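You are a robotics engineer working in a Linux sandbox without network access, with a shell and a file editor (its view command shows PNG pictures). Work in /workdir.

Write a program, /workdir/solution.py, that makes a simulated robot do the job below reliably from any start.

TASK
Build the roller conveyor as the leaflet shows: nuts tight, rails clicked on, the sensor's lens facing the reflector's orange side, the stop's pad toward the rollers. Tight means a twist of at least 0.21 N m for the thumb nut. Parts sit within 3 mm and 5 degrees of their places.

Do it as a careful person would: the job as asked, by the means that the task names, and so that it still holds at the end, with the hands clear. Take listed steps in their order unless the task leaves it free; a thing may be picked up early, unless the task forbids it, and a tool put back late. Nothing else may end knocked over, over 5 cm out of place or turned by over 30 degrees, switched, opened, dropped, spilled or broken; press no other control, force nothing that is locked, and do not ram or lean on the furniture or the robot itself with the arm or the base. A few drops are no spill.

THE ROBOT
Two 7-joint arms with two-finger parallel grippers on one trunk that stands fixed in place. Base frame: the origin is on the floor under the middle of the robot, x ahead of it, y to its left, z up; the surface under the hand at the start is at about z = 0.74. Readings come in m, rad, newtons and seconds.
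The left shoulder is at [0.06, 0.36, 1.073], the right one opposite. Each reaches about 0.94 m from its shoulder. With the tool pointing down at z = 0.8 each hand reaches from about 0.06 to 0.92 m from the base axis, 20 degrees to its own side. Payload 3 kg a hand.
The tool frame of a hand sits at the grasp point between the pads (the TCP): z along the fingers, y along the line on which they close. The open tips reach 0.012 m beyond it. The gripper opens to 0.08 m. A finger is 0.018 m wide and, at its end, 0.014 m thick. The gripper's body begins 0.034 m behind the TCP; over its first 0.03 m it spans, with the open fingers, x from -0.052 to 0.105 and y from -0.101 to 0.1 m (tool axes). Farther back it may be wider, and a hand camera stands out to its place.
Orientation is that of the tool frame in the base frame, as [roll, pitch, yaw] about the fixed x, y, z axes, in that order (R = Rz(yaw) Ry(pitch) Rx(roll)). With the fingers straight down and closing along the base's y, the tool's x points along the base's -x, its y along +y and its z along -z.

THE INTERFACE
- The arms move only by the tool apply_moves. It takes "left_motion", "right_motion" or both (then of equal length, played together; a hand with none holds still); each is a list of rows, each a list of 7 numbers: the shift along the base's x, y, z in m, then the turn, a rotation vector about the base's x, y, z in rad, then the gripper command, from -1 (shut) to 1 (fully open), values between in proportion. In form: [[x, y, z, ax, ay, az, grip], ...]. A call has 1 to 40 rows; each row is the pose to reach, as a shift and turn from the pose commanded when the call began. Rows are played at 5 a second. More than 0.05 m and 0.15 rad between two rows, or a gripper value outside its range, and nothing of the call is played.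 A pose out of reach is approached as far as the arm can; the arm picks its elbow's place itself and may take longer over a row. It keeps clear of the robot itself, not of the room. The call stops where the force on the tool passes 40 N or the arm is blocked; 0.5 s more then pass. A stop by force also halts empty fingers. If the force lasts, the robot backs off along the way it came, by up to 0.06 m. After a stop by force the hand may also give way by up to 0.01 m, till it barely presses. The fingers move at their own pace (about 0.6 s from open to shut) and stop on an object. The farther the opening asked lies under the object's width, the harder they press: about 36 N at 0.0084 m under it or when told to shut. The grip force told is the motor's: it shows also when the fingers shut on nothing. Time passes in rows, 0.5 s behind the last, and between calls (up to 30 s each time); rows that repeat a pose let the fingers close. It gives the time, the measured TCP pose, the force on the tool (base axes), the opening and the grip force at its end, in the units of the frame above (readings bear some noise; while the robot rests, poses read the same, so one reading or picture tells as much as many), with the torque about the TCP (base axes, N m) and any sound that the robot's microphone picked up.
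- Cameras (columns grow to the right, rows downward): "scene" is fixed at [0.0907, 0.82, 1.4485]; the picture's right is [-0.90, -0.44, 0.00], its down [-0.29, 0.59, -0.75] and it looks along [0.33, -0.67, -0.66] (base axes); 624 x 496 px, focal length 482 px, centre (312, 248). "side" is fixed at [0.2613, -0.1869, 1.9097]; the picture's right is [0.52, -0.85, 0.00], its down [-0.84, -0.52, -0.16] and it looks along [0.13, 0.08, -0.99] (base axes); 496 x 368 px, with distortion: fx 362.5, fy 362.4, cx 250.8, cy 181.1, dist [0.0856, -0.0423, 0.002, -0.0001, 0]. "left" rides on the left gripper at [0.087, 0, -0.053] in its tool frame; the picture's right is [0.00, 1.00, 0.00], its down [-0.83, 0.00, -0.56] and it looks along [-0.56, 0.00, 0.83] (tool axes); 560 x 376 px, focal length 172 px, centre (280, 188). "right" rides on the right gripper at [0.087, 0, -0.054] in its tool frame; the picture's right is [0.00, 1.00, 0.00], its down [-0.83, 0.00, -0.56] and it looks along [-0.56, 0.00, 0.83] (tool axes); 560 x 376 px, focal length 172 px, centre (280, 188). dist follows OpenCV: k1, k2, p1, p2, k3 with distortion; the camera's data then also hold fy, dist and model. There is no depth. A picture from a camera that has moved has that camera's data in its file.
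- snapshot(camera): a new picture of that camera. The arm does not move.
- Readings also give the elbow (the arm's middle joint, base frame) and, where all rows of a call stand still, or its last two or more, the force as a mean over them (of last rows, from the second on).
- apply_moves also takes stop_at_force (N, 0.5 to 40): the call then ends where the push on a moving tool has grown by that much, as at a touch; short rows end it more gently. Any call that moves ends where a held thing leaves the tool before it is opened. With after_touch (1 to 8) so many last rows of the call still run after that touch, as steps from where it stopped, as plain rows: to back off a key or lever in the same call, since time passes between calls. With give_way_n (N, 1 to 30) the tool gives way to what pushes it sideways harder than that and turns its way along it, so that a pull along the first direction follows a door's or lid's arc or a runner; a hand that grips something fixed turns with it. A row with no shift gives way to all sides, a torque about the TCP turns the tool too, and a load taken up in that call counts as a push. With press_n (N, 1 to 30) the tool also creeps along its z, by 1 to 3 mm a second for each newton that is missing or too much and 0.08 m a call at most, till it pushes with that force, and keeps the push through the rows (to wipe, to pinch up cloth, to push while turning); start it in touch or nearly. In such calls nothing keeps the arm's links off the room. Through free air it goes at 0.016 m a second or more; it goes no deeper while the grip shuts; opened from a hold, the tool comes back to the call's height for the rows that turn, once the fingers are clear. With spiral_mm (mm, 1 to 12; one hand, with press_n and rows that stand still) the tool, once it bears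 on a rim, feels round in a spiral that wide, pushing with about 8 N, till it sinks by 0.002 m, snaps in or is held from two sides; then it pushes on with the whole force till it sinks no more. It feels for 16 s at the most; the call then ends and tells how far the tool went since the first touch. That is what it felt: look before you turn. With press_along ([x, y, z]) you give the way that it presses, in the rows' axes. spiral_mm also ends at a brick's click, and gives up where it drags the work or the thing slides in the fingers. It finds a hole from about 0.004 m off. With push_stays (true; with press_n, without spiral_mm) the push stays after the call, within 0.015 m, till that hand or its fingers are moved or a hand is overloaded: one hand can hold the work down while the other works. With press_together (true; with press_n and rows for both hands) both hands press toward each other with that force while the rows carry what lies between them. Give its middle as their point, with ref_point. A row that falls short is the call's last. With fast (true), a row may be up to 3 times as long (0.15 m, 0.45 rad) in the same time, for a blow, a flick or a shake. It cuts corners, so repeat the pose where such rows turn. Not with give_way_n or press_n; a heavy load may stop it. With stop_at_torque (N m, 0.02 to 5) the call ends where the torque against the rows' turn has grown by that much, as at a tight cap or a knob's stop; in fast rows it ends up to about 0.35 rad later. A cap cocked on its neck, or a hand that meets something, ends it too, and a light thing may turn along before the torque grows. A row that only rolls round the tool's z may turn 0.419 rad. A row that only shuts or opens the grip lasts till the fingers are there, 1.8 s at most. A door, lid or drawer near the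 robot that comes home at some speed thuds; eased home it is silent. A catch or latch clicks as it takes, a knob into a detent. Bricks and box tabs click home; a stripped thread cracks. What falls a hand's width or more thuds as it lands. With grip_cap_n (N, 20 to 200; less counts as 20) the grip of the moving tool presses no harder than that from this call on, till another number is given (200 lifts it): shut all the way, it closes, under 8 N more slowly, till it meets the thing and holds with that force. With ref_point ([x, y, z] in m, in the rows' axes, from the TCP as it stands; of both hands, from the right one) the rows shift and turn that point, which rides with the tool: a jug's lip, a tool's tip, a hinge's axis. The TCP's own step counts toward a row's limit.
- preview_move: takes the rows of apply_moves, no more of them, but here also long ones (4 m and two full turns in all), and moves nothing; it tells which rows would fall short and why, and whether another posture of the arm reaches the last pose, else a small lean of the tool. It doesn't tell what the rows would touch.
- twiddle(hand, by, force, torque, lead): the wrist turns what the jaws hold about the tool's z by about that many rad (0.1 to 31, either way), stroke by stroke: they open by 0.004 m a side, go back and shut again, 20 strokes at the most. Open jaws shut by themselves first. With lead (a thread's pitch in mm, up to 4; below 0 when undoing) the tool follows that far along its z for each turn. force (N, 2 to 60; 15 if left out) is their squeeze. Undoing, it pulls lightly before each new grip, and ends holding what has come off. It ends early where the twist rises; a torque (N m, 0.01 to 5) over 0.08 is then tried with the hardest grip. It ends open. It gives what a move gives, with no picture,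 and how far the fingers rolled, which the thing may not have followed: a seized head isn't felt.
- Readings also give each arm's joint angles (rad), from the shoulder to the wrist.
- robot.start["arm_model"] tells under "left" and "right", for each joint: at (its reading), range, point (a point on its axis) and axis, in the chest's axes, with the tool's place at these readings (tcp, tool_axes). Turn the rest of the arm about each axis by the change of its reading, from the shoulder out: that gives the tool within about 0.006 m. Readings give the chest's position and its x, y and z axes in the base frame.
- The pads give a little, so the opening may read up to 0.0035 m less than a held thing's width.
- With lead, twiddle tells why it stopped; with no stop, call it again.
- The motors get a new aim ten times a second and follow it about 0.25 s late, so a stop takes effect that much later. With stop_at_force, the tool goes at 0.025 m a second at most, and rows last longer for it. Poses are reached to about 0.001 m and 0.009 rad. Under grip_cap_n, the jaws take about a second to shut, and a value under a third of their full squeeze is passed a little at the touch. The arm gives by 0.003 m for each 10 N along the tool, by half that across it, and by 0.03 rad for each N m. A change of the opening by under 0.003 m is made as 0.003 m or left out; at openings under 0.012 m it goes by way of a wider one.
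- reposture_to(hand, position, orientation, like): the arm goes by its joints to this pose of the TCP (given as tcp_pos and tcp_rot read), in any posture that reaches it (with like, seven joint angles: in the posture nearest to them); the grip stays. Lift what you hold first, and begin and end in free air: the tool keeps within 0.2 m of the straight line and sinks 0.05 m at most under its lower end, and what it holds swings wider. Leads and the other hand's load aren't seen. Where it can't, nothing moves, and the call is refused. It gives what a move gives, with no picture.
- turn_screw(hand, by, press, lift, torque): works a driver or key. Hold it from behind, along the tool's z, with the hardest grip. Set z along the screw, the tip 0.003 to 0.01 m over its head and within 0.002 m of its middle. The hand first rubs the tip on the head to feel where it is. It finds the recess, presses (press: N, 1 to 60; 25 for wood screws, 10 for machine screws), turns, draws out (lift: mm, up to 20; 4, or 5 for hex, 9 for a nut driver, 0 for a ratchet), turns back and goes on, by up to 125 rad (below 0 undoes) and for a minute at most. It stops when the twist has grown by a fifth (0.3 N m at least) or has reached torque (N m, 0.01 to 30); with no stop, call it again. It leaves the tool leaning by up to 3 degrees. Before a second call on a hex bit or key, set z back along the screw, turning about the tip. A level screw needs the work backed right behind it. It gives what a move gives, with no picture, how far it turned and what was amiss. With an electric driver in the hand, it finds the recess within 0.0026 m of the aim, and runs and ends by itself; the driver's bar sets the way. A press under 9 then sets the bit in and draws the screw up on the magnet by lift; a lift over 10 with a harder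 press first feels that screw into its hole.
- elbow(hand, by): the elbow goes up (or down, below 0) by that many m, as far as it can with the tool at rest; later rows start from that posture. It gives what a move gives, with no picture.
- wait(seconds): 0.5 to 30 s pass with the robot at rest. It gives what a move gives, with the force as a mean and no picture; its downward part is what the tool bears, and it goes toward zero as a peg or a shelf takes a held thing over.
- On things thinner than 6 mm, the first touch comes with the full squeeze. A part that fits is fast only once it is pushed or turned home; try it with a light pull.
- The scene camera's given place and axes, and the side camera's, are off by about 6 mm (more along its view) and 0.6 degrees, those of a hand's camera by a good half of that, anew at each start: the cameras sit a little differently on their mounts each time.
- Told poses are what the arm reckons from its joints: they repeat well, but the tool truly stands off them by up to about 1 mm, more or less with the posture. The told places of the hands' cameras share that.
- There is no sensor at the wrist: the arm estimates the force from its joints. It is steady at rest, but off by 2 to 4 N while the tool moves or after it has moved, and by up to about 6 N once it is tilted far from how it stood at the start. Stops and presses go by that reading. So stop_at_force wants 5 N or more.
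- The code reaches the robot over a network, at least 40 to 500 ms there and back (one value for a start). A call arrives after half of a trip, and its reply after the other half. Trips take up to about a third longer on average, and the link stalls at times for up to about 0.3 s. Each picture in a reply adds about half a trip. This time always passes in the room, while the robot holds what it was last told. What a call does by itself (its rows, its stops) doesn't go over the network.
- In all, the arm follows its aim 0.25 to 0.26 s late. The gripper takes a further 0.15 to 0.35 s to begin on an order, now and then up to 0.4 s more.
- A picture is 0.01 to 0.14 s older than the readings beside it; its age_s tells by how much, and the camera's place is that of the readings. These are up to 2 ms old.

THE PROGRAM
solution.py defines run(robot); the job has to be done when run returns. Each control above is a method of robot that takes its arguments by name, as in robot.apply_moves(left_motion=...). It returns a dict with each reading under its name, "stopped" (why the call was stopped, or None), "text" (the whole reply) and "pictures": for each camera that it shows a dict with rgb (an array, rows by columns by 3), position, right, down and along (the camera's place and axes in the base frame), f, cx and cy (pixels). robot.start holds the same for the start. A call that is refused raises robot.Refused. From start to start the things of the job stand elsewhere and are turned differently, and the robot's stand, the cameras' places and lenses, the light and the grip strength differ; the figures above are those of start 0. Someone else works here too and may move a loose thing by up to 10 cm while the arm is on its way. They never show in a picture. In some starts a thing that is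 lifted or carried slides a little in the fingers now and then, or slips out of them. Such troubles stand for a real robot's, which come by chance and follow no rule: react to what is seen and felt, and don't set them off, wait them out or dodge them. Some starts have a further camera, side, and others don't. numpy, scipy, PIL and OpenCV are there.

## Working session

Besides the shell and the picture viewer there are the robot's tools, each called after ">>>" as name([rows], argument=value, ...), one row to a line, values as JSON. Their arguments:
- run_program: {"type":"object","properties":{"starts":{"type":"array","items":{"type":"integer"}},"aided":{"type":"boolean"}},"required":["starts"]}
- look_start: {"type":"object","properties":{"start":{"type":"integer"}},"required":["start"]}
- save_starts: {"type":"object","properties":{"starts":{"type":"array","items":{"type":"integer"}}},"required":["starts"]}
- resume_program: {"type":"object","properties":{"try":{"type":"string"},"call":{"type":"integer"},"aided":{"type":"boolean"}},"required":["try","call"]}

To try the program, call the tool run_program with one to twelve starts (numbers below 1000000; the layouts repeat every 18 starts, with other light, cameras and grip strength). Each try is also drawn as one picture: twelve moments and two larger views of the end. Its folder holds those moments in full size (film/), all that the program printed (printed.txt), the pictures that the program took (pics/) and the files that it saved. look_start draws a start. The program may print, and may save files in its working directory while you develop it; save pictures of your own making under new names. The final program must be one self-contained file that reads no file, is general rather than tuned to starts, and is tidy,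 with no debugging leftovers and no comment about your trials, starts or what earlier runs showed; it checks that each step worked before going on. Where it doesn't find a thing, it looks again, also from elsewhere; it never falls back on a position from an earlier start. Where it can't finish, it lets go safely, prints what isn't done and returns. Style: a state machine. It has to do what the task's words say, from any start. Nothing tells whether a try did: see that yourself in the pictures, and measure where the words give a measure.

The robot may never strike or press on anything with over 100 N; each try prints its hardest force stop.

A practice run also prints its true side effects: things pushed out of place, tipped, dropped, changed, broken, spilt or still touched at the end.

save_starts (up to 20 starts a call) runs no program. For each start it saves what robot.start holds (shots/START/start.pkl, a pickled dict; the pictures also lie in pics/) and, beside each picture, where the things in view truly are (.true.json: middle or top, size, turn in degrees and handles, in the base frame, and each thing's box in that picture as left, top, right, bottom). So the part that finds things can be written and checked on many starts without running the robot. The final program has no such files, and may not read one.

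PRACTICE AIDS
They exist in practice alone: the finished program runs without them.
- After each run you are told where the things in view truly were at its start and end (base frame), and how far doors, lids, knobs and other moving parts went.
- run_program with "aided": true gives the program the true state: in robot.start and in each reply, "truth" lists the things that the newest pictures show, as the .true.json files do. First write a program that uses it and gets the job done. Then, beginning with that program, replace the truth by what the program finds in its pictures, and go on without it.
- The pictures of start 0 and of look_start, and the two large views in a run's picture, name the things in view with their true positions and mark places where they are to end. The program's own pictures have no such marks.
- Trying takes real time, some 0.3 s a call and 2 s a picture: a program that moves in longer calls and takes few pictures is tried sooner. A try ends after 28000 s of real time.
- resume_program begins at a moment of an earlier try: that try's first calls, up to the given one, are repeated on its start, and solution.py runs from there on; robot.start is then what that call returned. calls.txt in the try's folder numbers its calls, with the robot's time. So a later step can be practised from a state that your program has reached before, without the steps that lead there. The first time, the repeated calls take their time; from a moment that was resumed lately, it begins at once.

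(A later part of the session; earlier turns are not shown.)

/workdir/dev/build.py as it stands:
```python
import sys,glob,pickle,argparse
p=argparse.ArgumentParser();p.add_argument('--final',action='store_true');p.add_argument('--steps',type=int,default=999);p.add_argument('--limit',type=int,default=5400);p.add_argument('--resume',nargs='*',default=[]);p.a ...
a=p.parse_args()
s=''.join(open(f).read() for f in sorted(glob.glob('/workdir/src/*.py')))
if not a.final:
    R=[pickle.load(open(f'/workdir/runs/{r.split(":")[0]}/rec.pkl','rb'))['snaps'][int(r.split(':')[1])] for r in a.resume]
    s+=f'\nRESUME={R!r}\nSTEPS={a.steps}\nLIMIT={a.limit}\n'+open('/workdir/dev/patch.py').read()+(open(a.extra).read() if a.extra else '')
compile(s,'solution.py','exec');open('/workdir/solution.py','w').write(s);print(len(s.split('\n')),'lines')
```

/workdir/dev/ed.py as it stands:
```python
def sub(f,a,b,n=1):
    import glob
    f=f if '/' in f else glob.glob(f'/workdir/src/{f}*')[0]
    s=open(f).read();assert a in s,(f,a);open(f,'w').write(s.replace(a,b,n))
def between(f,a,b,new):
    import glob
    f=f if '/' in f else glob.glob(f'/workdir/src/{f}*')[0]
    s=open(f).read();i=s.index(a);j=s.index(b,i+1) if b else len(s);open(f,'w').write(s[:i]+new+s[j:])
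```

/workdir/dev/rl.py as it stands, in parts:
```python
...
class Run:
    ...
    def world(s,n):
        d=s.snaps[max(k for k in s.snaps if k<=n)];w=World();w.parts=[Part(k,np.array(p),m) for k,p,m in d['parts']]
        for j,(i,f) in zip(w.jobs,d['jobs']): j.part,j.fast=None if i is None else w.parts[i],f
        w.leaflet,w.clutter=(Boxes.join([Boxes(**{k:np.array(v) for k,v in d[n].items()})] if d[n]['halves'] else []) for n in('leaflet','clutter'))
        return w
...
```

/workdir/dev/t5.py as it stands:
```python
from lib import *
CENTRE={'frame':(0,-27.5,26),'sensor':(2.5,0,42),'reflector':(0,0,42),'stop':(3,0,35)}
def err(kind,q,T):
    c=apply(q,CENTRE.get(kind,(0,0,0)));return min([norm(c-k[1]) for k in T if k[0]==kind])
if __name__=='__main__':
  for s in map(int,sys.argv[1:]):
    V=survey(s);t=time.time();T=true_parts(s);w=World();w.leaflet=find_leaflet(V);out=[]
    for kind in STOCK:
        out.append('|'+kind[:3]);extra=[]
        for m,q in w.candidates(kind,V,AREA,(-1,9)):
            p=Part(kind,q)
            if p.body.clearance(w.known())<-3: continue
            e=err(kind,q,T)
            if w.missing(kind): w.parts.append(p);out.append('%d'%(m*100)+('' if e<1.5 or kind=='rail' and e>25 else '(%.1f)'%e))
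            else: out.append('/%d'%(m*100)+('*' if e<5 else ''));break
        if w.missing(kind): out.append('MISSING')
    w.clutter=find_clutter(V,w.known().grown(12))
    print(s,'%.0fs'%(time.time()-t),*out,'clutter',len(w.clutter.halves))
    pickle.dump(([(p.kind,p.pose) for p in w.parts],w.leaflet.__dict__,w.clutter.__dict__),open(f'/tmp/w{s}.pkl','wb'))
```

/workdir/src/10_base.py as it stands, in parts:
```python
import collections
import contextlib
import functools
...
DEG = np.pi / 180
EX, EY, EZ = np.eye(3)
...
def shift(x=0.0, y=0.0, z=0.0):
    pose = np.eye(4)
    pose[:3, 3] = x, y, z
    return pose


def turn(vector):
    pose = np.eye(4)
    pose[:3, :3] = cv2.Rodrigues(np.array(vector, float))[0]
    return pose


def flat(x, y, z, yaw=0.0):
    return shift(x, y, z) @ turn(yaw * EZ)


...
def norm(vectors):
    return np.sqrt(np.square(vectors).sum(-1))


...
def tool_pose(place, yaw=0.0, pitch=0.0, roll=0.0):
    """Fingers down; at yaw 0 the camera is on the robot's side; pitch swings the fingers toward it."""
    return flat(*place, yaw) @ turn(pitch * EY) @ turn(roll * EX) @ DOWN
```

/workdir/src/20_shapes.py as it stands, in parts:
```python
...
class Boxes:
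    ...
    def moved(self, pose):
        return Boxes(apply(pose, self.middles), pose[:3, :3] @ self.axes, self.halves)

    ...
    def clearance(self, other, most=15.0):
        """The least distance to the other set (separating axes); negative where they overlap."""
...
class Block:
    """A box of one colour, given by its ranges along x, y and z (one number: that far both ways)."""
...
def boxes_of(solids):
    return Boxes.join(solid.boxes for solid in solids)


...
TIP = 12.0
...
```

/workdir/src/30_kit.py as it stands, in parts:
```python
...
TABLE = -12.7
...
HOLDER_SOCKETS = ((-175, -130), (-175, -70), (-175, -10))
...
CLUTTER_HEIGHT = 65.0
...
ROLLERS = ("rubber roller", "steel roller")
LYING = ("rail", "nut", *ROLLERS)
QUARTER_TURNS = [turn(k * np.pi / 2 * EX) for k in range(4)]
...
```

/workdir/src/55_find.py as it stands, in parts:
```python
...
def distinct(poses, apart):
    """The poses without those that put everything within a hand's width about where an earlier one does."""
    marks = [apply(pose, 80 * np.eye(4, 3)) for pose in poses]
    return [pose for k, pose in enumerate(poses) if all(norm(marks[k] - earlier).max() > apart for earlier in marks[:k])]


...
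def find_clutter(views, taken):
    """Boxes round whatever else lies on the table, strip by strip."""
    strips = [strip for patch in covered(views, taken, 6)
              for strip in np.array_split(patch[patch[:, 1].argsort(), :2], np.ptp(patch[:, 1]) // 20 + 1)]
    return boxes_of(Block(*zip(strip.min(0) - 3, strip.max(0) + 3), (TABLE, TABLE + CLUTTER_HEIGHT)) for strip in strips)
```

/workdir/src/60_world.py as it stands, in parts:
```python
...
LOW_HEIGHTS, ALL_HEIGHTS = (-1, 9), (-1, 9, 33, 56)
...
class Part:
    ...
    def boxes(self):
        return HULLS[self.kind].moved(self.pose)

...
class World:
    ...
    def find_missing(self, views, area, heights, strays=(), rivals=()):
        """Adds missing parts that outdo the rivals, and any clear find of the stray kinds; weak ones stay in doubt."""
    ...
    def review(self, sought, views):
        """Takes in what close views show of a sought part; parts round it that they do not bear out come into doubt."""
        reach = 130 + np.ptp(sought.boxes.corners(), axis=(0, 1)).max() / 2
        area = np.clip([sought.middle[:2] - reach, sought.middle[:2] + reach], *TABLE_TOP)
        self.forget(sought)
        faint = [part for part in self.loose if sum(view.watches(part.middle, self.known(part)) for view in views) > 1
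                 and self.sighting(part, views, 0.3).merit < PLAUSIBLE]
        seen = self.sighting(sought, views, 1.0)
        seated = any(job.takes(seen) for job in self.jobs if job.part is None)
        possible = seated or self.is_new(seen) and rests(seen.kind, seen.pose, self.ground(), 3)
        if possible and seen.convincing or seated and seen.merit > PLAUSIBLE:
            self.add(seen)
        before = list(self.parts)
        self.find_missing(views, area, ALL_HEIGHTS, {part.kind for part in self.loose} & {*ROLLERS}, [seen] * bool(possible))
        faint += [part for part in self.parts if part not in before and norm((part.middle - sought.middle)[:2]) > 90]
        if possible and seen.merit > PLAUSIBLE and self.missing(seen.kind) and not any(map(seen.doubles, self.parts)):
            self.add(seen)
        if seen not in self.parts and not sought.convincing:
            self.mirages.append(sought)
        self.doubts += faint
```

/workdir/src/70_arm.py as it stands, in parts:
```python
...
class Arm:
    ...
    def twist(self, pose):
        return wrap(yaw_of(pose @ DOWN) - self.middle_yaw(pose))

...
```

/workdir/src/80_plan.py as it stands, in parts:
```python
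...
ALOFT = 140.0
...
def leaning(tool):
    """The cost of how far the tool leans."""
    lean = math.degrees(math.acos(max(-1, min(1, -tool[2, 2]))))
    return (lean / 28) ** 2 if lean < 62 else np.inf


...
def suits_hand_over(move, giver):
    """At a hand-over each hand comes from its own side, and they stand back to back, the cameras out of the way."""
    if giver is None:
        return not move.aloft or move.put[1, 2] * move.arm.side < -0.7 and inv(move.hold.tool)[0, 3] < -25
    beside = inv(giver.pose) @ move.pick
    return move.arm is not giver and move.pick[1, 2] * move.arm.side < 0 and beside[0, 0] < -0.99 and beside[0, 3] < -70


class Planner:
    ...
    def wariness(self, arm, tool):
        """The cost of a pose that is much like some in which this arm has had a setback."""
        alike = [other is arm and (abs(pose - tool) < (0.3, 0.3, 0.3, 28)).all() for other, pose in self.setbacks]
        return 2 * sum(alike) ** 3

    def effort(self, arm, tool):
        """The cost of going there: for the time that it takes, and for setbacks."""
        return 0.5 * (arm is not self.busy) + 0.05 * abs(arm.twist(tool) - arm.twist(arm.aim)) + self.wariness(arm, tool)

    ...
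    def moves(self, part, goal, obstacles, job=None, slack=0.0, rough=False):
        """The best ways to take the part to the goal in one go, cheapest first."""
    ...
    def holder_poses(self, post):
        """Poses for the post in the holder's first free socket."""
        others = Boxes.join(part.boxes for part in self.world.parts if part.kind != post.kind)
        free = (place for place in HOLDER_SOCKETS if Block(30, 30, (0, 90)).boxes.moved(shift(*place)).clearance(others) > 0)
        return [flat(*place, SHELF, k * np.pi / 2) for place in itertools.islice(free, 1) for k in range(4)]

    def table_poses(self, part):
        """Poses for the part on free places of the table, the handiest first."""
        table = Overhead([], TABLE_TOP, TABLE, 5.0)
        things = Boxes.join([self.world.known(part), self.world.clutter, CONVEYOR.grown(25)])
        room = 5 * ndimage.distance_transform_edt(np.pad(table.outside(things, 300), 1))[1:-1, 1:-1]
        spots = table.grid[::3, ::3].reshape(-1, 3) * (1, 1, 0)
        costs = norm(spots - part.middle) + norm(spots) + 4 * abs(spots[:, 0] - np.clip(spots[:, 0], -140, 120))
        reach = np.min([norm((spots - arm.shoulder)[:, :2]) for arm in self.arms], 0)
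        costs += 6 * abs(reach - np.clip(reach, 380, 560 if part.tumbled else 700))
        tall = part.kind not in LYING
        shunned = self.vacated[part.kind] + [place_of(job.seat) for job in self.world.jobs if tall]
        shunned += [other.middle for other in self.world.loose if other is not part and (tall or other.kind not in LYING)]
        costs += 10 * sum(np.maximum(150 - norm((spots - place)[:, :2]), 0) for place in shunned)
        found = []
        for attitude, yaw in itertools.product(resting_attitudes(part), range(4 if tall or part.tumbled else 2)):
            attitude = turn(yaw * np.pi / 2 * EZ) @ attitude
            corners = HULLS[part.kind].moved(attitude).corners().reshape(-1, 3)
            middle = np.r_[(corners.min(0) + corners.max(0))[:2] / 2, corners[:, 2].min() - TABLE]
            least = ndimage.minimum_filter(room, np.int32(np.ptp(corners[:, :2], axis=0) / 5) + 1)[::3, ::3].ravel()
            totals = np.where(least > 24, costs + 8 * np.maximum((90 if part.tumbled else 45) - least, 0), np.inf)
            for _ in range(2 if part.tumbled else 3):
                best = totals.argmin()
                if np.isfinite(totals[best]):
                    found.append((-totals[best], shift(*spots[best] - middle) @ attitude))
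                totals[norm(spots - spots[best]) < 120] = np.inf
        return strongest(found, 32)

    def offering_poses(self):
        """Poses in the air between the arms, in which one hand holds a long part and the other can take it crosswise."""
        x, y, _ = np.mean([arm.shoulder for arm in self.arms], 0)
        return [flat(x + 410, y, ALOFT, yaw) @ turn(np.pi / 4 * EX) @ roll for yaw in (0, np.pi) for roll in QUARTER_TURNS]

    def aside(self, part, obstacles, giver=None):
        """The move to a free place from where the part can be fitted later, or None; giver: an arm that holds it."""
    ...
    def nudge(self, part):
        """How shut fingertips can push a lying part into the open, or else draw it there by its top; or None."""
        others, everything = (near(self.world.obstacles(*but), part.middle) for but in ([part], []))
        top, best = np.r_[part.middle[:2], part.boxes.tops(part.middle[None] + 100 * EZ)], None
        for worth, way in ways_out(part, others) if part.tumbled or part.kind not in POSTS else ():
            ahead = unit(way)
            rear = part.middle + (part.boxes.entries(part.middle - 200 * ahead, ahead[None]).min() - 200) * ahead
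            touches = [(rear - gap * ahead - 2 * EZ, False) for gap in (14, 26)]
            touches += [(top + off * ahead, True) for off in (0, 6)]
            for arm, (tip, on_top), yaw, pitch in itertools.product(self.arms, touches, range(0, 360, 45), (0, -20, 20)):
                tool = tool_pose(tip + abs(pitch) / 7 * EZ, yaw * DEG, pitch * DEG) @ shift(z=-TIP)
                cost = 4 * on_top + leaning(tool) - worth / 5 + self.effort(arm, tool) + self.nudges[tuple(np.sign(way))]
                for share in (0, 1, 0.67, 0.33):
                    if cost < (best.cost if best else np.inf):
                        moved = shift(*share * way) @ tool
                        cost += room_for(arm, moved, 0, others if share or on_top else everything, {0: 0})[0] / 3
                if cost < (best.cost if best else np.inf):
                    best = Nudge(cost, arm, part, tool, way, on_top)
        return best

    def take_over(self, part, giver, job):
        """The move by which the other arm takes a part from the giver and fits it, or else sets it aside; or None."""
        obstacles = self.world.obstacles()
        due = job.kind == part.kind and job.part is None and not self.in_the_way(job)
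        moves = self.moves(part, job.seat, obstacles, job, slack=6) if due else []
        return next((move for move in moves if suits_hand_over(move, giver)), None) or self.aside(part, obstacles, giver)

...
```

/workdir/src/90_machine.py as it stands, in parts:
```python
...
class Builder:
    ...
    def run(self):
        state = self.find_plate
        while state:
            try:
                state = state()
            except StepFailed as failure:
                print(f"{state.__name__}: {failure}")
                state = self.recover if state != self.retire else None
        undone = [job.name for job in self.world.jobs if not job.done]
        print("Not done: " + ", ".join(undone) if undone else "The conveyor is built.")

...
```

```bash
cd /workdir/dev; cat > d.py <<'E'
from ed import *
sub('10','import collections\n','''"""Builds the roller conveyor of the leaflet: frames, nuts, rollers, rails, reflector, sensor and stop.

Both hand cameras are calibrated on the base plate's hole grid, and the parts are found by fitting their shapes to
the pictures. A planner picks the arm and the grasp for each step and sets aside what is in the way. The state
machine (Builder, at the end of the file) does one step at a time, checks it, and looks again after any mishap.

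Lengths are in mm and forces in N. Poses are given in the bench frame: its origin is the middle of the plate's top,
x points away from the robot and z up.
"""
import collections
''')
sub('55','''    return [pose for k, pose in enumerate(poses) if all(norm(marks[k] - earlier).max() > apart for earlier in marks[:k])]''',
'''    return [pose for k, pose in enumerate(poses) if all(norm(marks[k] - old).max() > apart for old in marks[:k])]''')
sub('55','''    return boxes_of(Block(*zip(strip.min(0) - 3, strip.max(0) + 3), (TABLE, TABLE + CLUTTER_HEIGHT)) for strip in strips)''',
'''    heights = TABLE, TABLE + CLUTTER_HEIGHT
    return boxes_of(Block(*zip(strip.min(0) - 3, strip.max(0) + 3), heights) for strip in strips)''')
sub('60','''        before = list(self.parts)
        self.find_missing(views, area, ALL_HEIGHTS, {part.kind for part in self.loose} & {*ROLLERS}, [seen] * bool(possible))''',
'''        before, strays = list(self.parts), {part.kind for part in self.loose} & {*ROLLERS}
        self.find_missing(views, area, ALL_HEIGHTS, strays, [seen] if possible else [])''')
sub('80','''        return 0.5 * (arm is not self.busy) + 0.05 * abs(arm.twist(tool) - arm.twist(arm.aim)) + self.wariness(arm, tool)''',
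'''        swing = abs(arm.twist(tool) - arm.twist(arm.aim))
        return 0.5 * (arm is not self.busy) + 0.05 * swing + self.wariness(arm, tool)''')
sub('80','''        free = (place for place in HOLDER_SOCKETS if Block(30, 30, (0, 90)).boxes.moved(shift(*place)).clearance(others) > 0)''',
'''        space = Block(30, 30, (0, 90)).boxes
        free = (place for place in HOLDER_SOCKETS if space.moved(shift(*place)).clearance(others) > 0)''')
sub('80','''        shunned += [other.middle for other in self.world.loose if other is not part and (tall or other.kind not in LYING)]''',
'''        shunned += [other.middle for other in self.world.loose
                    if other is not part and (tall or other.kind not in LYING)]''')
sub('80','''"""Poses in the air between the arms, in which one hand holds a long part and the other can take it crosswise."""''',
'''"""Poses in the air between the arms, where one hand holds a long part for the other to take crosswise."""''')
sub('80','''        return [flat(x + 410, y, ALOFT, yaw) @ turn(np.pi / 4 * EX) @ roll for yaw in (0, np.pi) for roll in QUARTER_TURNS]''',
'''        return [flat(x + 410, y, ALOFT, yaw) @ turn(np.pi / 4 * EX) @ roll
                for yaw in (0, np.pi) for roll in QUARTER_TURNS]''')
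sub('80','''            for arm, (tip, on_top), yaw, pitch in itertools.product(self.arms, touches, range(0, 360, 45), (0, -20, 20)):
                tool = tool_pose(tip + abs(pitch) / 7 * EZ, yaw * DEG, pitch * DEG) @ shift(z=-TIP)
                cost = 4 * on_top + leaning(tool) - worth / 5 + self.effort(arm, tool) + self.nudges[tuple(np.sign(way))]''',
'''            worth -= 5 * self.nudges[tuple(np.sign(way))]
            angles = itertools.product(range(0, 360, 45), (0, -20, 20))
            for arm, (tip, on_top), (yaw, pitch) in itertools.product(self.arms, touches, angles):
                tool = tool_pose(tip + abs(pitch) / 7 * EZ, yaw * DEG, pitch * DEG) @ shift(z=-TIP)
                cost = 4 * on_top + leaning(tool) - worth / 5 + self.effort(arm, tool)''')
sub('80','''        return next((move for move in moves if suits_hand_over(move, giver)), None) or self.aside(part, obstacles, giver)''',
'''        moves = [move for move in moves if suits_hand_over(move, giver)]
        return moves[0] if moves else self.aside(part, obstacles, giver)''')
E
python3 d.py; awk 'length>120{print FILENAME":"FNR": "$0}' ../src/*.py; sleep 500; cat /tmp/o1 /tmp/o2
```

```text
(no output)
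```

```bash
sleep 420; cat /tmp/o1 /tmp/o2; ps aux | grep t5.py | head -3
```

```text
agent    19178  0.0  0.1   5260  4172 ?        S    13:42   0:00 sh all.sh t5.py
```

```bash
cd /workdir/dev; cat > d.py <<'E'
from ed import *
sub('90','''            except StepFailed as failure:
                print''','''            except (StepFailed, ValueError, cv2.error) as failure:  # a fit, too, may break down on a poor picture
                print''')
E
python3 d.py; for i in $(seq 50); do pgrep -f t5.py >/dev/null || break; sleep 10; done; cat /tmp/o1 /tmp/o2
```

```text
0 73s |fra 50 50 |rai 63 59 |rub 44 34 /8 |sen 47 |sto 59 /3 |nut 53 47 /7 |ste 46 44 26 23 23 22(11.8) /17 |ref 54 /11 clutter 19
1 95s |fra 53 49 /13 |rai 75 67 |rub 54 51 /10 |sen 46 |sto 58 |nut 60 54 /6 |ste 47 45 40 36 35 32 /16 |ref 59 /10 clutter 22
2 100s |fra 48 46 /-1 |rai 71 70 |rub 49 49 /9 |sen 55 |sto 50 |nut 59 58 /6 |ste 46 44 42 37 28 26(1.7) /17 |ref 53 /10 clutter 22
3 156s |fra 49 47 |rai 66 64 |rub 60 48 /8 |sen 45 |sto 56 |nut 68 52 /9 |ste 49 46 44 42 39 37 /19 |ref 51 /19 clutter 22
4 158s |fra 45 42 |rai 65 61 |rub 51 48 /9 |sen 54 |sto 50 |nut 64 40 /5 |ste 43 41 38 33 29 28 /16 |ref 35 /16 clutter 21
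5 135s |fra 52 51 |rai 66 63 |rub 55 53 /15 |sen 46 |sto 57 |nut 62 36 /9 |ste 49 41 40 37 32(1.6) 32 /16 |ref 47 /15 clutter 22
6 91s |fra 52 48 |rai 73 64 |rub 53 47 /11 |sen 51 |sto 56 |nut 58 48 /6 |ste 52 49 41 40 37(1.6) 27 /20 |ref 53 /6 clutter 18
7 152s |fra 51 51 |rai 71 67 |rub 53 42 /10 |sen 54 |sto 52 |nut 62 54 /6 |ste 48 44 40 39(1.7) 37 34 /18 |ref 36 /17 clutter 22
8 159s |fra 50 49 /1 |rai 67 54 |rub 49(1.5) 42 /7 |sen 46 |sto 55 |nut 68 64 /5 |ste 40 38 36 34 28 26(2.1) /18 |ref 38 /17 clutter 19
9 147s |fra 47 46 |rai 71 66 |rub 49 45 /6 |sen 45 |sto 57 |nut 57 55 /9 |ste 44 39 37 36 34 22(2.8) /17 |ref 32 /18 clutter 23
10 106s |fra 45 40 |rai 70 59 |rub 47 43 /20 |sen 39 |sto 58 |nut 63 56 /20 |ste 42 40 38 34 33 32 /17 |ref 41 /10 clutter 21
11 102s |fra 40 40 /-2 |rai 68 66 |rub 50 48 /7 |sen 47 |sto 54 |nut 62 48 /7 |ste 46 45 41 40 39 24(1.6) /14 |ref 55(1.8) /7 clutter 22
12 101s |fra 50 49 |rai 67 67 |rub 60 49 /18 |sen 46 |sto 49 |nut 62 47 /9 |ste 44 43 41 37 37 36 /19 |ref 47 /10 clutter 22
13 84s |fra 48 45 /22 |rai 71 70 |rub 51 45 /9 |sen 51 |sto 55 |nut 65 58 /9 |ste 43 43 41 40 39 26 /18 |ref 57 /12 clutter 23
14 151s |fra 44 40 /38* |rai 77 58 |rub 53 42 /12 |sen 55 |sto 58 |nut 54 53 /7 |ste 44 42 38 37 34 33 /16 |ref 49 /17 clutter 23
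15 166s |fra 49 43 |rai 71 66 |rub 52 21(2.6) /7 |sen 45 |sto 57 |nut 69 63 /8 |ste 45 44 40 35 30 28 /16 |ref 38 /18 clutter 22
16 101s |fra 49(1.6) 45(1.6) /25 |rai 76 71 |rub 50 50 /8 |sen 46 |sto 56 |nut 62 57 /9 |ste 40 40 33 33 29(2.9) 25(2.3) /19 |ref 47 /13 clutter 16
17 98s |fra 49 47 |rai 71 65 |rub 47 47 /9 |sen 43 |sto 46 /6 |nut 63 55 /7 |ste 43 42 39 38 32 31 /18 |ref 50 /7 clutter 22
```

```bash
cd /workdir; python3 dev/build.py
```

```text
2563 lines
```

>>> run_program(starts=[37,41,43,44,45,52], aided=true)

```text
start 37: the program ran to its end; ended at 1147 s after 504 calls; force stops 0; side effects: none; picture: runs/030_start37/film.png
truly, at the start (base frame, m): side frame middle [0.64, 0.246, 0.766], turned -172.0 degrees; side frame middle [0.608, 0.38, 0.766], turned 4.0 degrees; steel roller middle [0.394, -0.309, 0.756], turned -63.0 degrees; steel roller middle [0.534, 0.007, 0.763], turned -17.0 degrees; steel roller middle [0.595, -0.547, 0.75], turned -162.0 degrees; steel roller middle [0.629, -0.041, 0.763], turned 121.0 degrees; rubber roller middle [0.543, -0.156, 0.763], turned 25.0 degrees; steel roller middle [0.77, -0.049, 0.75], turned -1.0 degrees; rubber roller middle [0.655, -0.179, 0.763], turned -150.0 degrees; steel roller middle [0.458, -0.19, 0.75], turned -25.0 degrees; light sensor middle [0.467, -0.1, 0.782], turned -135.0 degrees; reflector middle [0.723, -0.179, 0.782], turned -3.0 degrees; end stop middle [0.524, -0.319, 0.781], turned 161.0 degrees; thumb nut middle [0.406, 0.05, 0.749], turned -82.0 degrees; guide rail middle [0.656, -0.41, 0.749], turned -8.0 degrees; thumb nut middle [0.44, 0.149, 0.749], turned -97.0 degrees
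truly, at the end (base frame, m): side frame middle [0.673, -0.03, 0.779], turned 90.0 degrees; side frame middle [0.528, -0.03, 0.779], turned -90.0 degrees; steel roller middle [0.6, 0.023, 0.788], turned -90.0 degrees; steel roller middle [0.601, -0.082, 0.788], turned -90.0 degrees; steel roller middle [0.6, 0.057, 0.788], turned -91.0 degrees; steel roller middle [0.6, 0.093, 0.788], turned 90.0 degrees; rubber roller middle [0.601, -0.048, 0.788], turned -90.0 degrees; steel roller middle [0.6, -0.012, 0.788], turned 90.0 degrees; rubber roller middle [0.599, -0.117, 0.788], turned 90.0 degrees; steel roller middle [0.6, -0.152, 0.788], turned 90.0 degrees; light sensor middle [0.542, 0.143, 0.795], turned -90.0 degrees; reflector middle [0.66, 0.142, 0.795], turned -91.0 degrees; end stop middle [0.6, -0.199, 0.788], turned -90.0 degrees; thumb nut middle [0.511, -0.03, 0.765], turned -97.0 degrees; guide rail middle [0.645, -0.03, 0.807], turned 90.0 degrees; thumb nut middle [0.689, -0.03, 0.765], turned -68.0 degrees
calls 504 pics 139 sim 1146.4 real 1950 cpu 182 0 fails #504 The conveyor is built.

start 41: the program ran to its end; ended at 975 s after 496 calls; force stops 0; side effects: none; picture: runs/030_start41/film.png
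truly, at the start (base frame, m): side frame middle [0.645, 0.342, 0.766], turned 179.0 degrees; side frame middle [0.628, 0.452, 0.766], turned 172.0 degrees; steel roller middle [0.47, -0.218, 0.76], turned 0.0 degrees; steel roller middle [0.55, -0.218, 0.76], turned 0.0 degrees; steel roller middle [0.684, -0.505, 0.75], turned 98.0 degrees; steel roller middle [0.605, 0.122, 0.763], turned -142.0 degrees; rubber roller middle [0.688, 0.053, 0.763], turned 163.0 degrees; steel roller middle [0.651, -0.239, 0.756], turned 108.0 degrees; rubber roller middle [0.436, -0.361, 0.75], turned 4.0 degrees; steel roller middle [0.819, -0.162, 0.75], turned 24.0 degrees; light sensor middle [0.524, 0.215, 0.782], turned -44.0 degrees; reflector middle [0.518, 0.12, 0.782], turned -128.0 degrees; end stop middle [0.458, -0.023, 0.781], turned -5.0 degrees; thumb nut middle [0.511, -0.081, 0.749], turned 101.0 degrees; guide rail middle [0.664, -0.338, 0.749], turned 14.0 degrees; thumb nut middle [0.434, 0.234, 0.749], turned -98.0 degrees
truly, at the end (base frame, m): side frame middle [0.578, 0.07, 0.779], turned -90.0 degrees; side frame middle [0.723, 0.07, 0.779], turned 90.0 degrees; steel roller middle [0.65, 0.158, 0.788], turned 90.0 degrees; steel roller middle [0.651, 0.192, 0.788], turned 90.0 degrees; steel roller middle [0.649, 0.123, 0.788], turned 90.0 degrees; steel roller middle [0.65, 0.087, 0.788], turned -90.0 degrees; rubber roller middle [0.649, -0.017, 0.788], turned 90.0 degrees; steel roller middle [0.65, -0.052, 0.788], turned 90.0 degrees; rubber roller middle [0.651, 0.053, 0.788], turned 90.0 degrees; steel roller middle [0.65, 0.017, 0.788], turned 90.0 degrees; light sensor middle [0.592, 0.242, 0.795], turned -90.0 degrees; reflector middle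 [0.71, 0.242, 0.795], turned -90.0 degrees; end stop middle [0.65, -0.099, 0.788], turned -90.0 degrees; thumb nut middle [0.561, 0.07, 0.765], turned 56.0 degrees; guide rail middle [0.695, 0.07, 0.807], turned 90.0 degrees; thumb nut middle [0.739, 0.07, 0.765], turned -125.0 degrees
calls 496 pics 142 sim 974.9 real 1835 cpu 235 2 fails #496 The conveyor is built.

start 43: the program ran to its end; ended at 971 s after 450 calls; force stops 1, the hardest at 40 N; side effects: none; picture: runs/030_start43/film.png
truly, at the start (base frame, m): side frame middle [0.495, 0.381, 0.766], turned -171.0 degrees; side frame middle [0.538, 0.579, 0.766], turned -168.0 degrees; steel roller middle [0.516, 0.035, 0.763], turned 92.0 degrees; steel roller middle [0.475, -0.094, 0.75], turned -87.0 degrees; steel roller middle [0.28, -0.255, 0.75], turned 169.0 degrees; steel roller middle [0.665, -0.196, 0.75], turned -1.0 degrees; rubber roller middle [0.505, -0.009, 0.763], turned -85.0 degrees; steel roller middle [0.482, -0.396, 0.75], turned 36.0 degrees; rubber roller middle [0.52, -0.168, 0.76], turned 0.0 degrees; steel roller middle [0.599, 0.171, 0.763], turned -116.0 degrees; light sensor middle [0.314, 0.197, 0.782], turned 41.0 degrees; reflector middle [0.372, -0.071, 0.782], turned -94.0 degrees; end stop middle [0.319, 0.019, 0.781], turned -27.0 degrees; thumb nut middle [0.28, -0.083, 0.749], turned -78.0 degrees; guide rail middle [0.469, -0.273, 0.749], turned 179.0 degrees; thumb nut middle [0.302, 0.305, 0.749], turned -55.0 degrees
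truly, at the end (base frame, m): side frame middle [0.428, 0.12, 0.779], turned -90.0 degrees; side frame middle [0.573, 0.12, 0.779], turned 90.0 degrees; steel roller middle [0.5, 0.173, 0.788], turned 89.0 degrees; steel roller middle [0.5, 0.068, 0.788], turned -90.0 degrees; steel roller middle [0.5, -0.002, 0.788], turned 93.0 degrees; steel roller middle [0.501, 0.137, 0.788], turned 90.0 degrees; rubber roller middle [0.5, 0.032, 0.788], turned -90.0 degrees; steel roller middle [0.499, 0.207, 0.788], turned 90.0 degrees; rubber roller middle [0.5, 0.103, 0.788], turned 90.0 degrees; steel roller middle [0.5, 0.243, 0.788], turned -90.0 degrees; light sensor middle [0.443, 0.292, 0.795], turned -90.0 degrees; reflector middle [0.56, 0.292, 0.795], turned -90.0 degrees; end stop middle [0.5, -0.049, 0.788], turned -90.0 degrees; thumb nut middle [0.589, 0.12, 0.765], turned 179.0 degrees; guide rail middle [0.545, 0.12, 0.807], turned -90.0 degrees; thumb nut middle [0.411, 0.12, 0.765], turned 139.0 degrees
calls 450 pics 126 sim 971.2 real 1976 cpu 293 0 fails #450 The conveyor is built.

start 44: the program ran to its end; ended at 1007 s after 425 calls; force stops 0; side effects: none; picture: runs/030_start44/film.png
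truly, at the start (base frame, m): side frame middle [0.649, 0.44, 0.766], turned -174.0 degrees; side frame middle [0.592, 0.576, 0.766], turned 174.0 degrees; steel roller middle [0.471, -0.216, 0.75], turned 89.0 degrees; steel roller middle [0.545, -0.04, 0.75], turned 89.0 degrees; steel roller middle [0.605, 0.078, 0.763], turned 121.0 degrees; steel roller middle [0.759, 0.167, 0.75], turned -162.0 degrees; rubber roller middle [0.46, -0.118, 0.76], turned 0.0 degrees; steel roller middle [0.772, 0.009, 0.75], turned -158.0 degrees; rubber roller middle [0.696, -0.142, 0.756], turned -112.0 degrees; steel roller middle [0.604, -0.366, 0.75], turned 126.0 degrees; light sensor middle [0.385, 0.422, 0.782], turned 97.0 degrees; reflector middle [0.452, -0.027, 0.782], turned -115.0 degrees; end stop middle [0.425, 0.038, 0.781], turned -90.0 degrees; thumb nut middle [0.414, 0.329, 0.749], turned -31.0 degrees; guide rail middle [0.368, -0.171, 0.749], turned 94.0 degrees; thumb nut middle [0.392, 0.214, 0.749], turned 138.0 degrees
truly, at the end (base frame, m): side frame middle [0.527, 0.169, 0.779], turned -90.0 degrees; side frame middle [0.672, 0.169, 0.779], turned 90.0 degrees; steel roller middle [0.599, 0.292, 0.788], turned 92.0 degrees; steel roller middle [0.601, 0.047, 0.788], turned 90.0 degrees; steel roller middle [0.599, 0.257, 0.788], turned 90.0 degrees; steel roller middle [0.6, 0.117, 0.788], turned 90.0 degrees; rubber roller middle [0.601, 0.152, 0.788], turned 90.0 degrees; steel roller middle [0.601, 0.187, 0.788], turned -90.0 degrees; rubber roller middle [0.6, 0.082, 0.788], turned -90.0 degrees; steel roller middle [0.6, 0.222, 0.788], turned 90.0 degrees; light sensor middle [0.542, 0.342, 0.795], turned -90.0 degrees; reflector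 middle [0.66, 0.342, 0.795], turned -90.0 degrees; end stop middle [0.6, 0.001, 0.788], turned -90.0 degrees; thumb nut middle [0.511, 0.17, 0.765], turned -122.0 degrees; guide rail middle [0.555, 0.169, 0.807], turned 90.0 degrees; thumb nut middle [0.689, 0.17, 0.765], turned -173.0 degrees
calls 425 pics 117 sim 1007.2 real 1965 cpu 288 1 fails #425 The conveyor is built.

start 45: the program ran to its end; ended at 930 s after 416 calls; force stops 0; side effects: none; picture: runs/030_start45/film.png
truly, at the start (base frame, m): side frame middle [0.571, 0.392, 0.766], turned -180.0 degrees; side frame middle [0.624, 0.498, 0.766], turned -172.0 degrees; steel roller middle [0.42, -0.168, 0.76], turned 0.0 degrees; steel roller middle [0.57, 0.112, 0.763], turned -91.0 degrees; steel roller middle [0.778, 0.104, 0.75], turned 178.0 degrees; steel roller middle [0.551, -0.148, 0.756], turned -96.0 degrees; rubber roller middle [0.474, -0.046, 0.75], turned 2.0 degrees; steel roller middle [0.618, -0.421, 0.75], turned -174.0 degrees; rubber roller middle [0.772, -0.234, 0.75], turned -29.0 degrees; steel roller middle [0.767, -0.066, 0.75], turned -173.0 degrees; light sensor middle [0.471, 0.048, 0.782], turned -159.0 degrees; reflector middle [0.542, -0.088, 0.782], turned -38.0 degrees; end stop middle [0.399, 0.245, 0.775], turned 113.0 degrees; thumb nut middle [0.467, 0.204, 0.749], turned 96.0 degrees; guide rail middle [0.55, -0.27, 0.749], turned 5.0 degrees; thumb nut middle [0.386, -0.013, 0.749], turned 119.0 degrees
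truly, at the end (base frame, m): side frame middle [0.528, 0.12, 0.779], turned -90.0 degrees; side frame middle [0.673, 0.12, 0.779], turned 90.0 degrees; steel roller middle [0.6, 0.208, 0.788], turned 90.0 degrees; steel roller middle [0.6, 0.242, 0.788], turned -90.0 degrees; steel roller middle [0.6, -0.003, 0.788], turned 90.0 degrees; steel roller middle [0.601, 0.067, 0.788], turned -90.0 degrees; rubber roller middle [0.6, 0.102, 0.788], turned -90.0 degrees; steel roller middle [0.601, 0.173, 0.788], turned -90.0 degrees; rubber roller middle [0.6, 0.033, 0.788], turned 90.0 degrees; steel roller middle [0.6, 0.137, 0.788], turned -90.0 degrees; light sensor middle [0.543, 0.292, 0.795], turned -90.0 degrees; reflector middle [0.66, 0.292, 0.795], turned -90.0 degrees; end stop middle [0.6, -0.049, 0.788], turned -90.0 degrees; thumb nut middle [0.511, 0.12, 0.765], turned -88.0 degrees; guide rail middle [0.645, 0.12, 0.807], turned 90.0 degrees; thumb nut middle [0.689, 0.12, 0.765], turned 84.0 degrees
calls 416 pics 116 sim 929.5 real 1749 cpu 181 0 fails #416 The conveyor is built.

start 52: the program ran to its end; ended at 954 s after 447 calls; force stops 0; side effects: none; picture: runs/030_start52/film.png
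truly, at the start (base frame, m): side frame middle [0.51, 0.393, 0.766], turned -180.0 degrees; side frame middle [0.483, 0.535, 0.766], turned -4.0 degrees; steel roller middle [0.576, 0.024, 0.763], turned 109.0 degrees; steel roller middle [0.803, -0.133, 0.75], turned -13.0 degrees; steel roller middle [0.406, -0.151, 0.756], turned -66.0 degrees; steel roller middle [0.561, 0.167, 0.763], turned -90.0 degrees; rubber roller middle [0.433, 0.052, 0.762], turned 104.0 degrees; steel roller middle [0.577, -0.096, 0.75], turned -77.0 degrees; rubber roller middle [0.716, -0.045, 0.75], turned -175.0 degrees; steel roller middle [0.67, 0.109, 0.761], turned 94.0 degrees; light sensor middle [0.421, -0.042, 0.782], turned -145.0 degrees; reflector middle [0.547, 0.329, 0.782], turned -22.0 degrees; end stop middle [0.518, -0.171, 0.781], turned 24.0 degrees; thumb nut middle [0.421, 0.315, 0.749], turned -136.0 degrees; guide rail middle [0.474, -0.39, 0.749], turned 177.0 degrees; thumb nut middle [0.421, 0.219, 0.749], turned -160.0 degrees
truly, at the end (base frame, m): side frame middle [0.622, 0.12, 0.779], turned 90.0 degrees; side frame middle [0.478, 0.12, 0.779], turned -90.0 degrees; steel roller middle [0.55, 0.173, 0.788], turned 90.0 degrees; steel roller middle [0.55, 0.138, 0.788], turned 90.0 degrees; steel roller middle [0.549, 0.068, 0.788], turned -90.0 degrees; steel roller middle [0.55, 0.208, 0.788], turned -90.0 degrees; rubber roller middle [0.551, 0.103, 0.788], turned -90.0 degrees; steel roller middle [0.55, -0.002, 0.788], turned -90.0 degrees; rubber roller middle [0.551, 0.033, 0.788], turned -90.0 degrees; steel roller middle [0.55, 0.243, 0.788], turned 90.0 degrees; light sensor middle [0.492, 0.292, 0.795], turned -90.0 degrees; reflector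 middle [0.61, 0.293, 0.795], turned -90.0 degrees; end stop middle [0.55, -0.049, 0.788], turned -90.0 degrees; thumb nut middle [0.639, 0.12, 0.765], turned -176.0 degrees; guide rail middle [0.595, 0.12, 0.807], turned -90.0 degrees; thumb nut middle [0.461, 0.12, 0.765], turned 155.0 degrees
calls 447 pics 127 sim 953.9 real 1814 cpu 218 0 fails #447 The conveyor is built.
```

```bash
cd /workdir && ls && wc -l src/*.py
```

```text
dev
pics
runs
shots
solution.py
src
src_018
start0
v
   127 src/10_base.py
   174 src/20_shapes.py
   126 src/30_kit.py
   116 src/40_view.py
   122 src/45_plate.py
   205 src/50_fit.py
   216 src/55_find.py
   239 src/60_world.py
   245 src/70_arm.py
   455 src/80_plan.py
   428 src/90_machine.py
  2453 total
```

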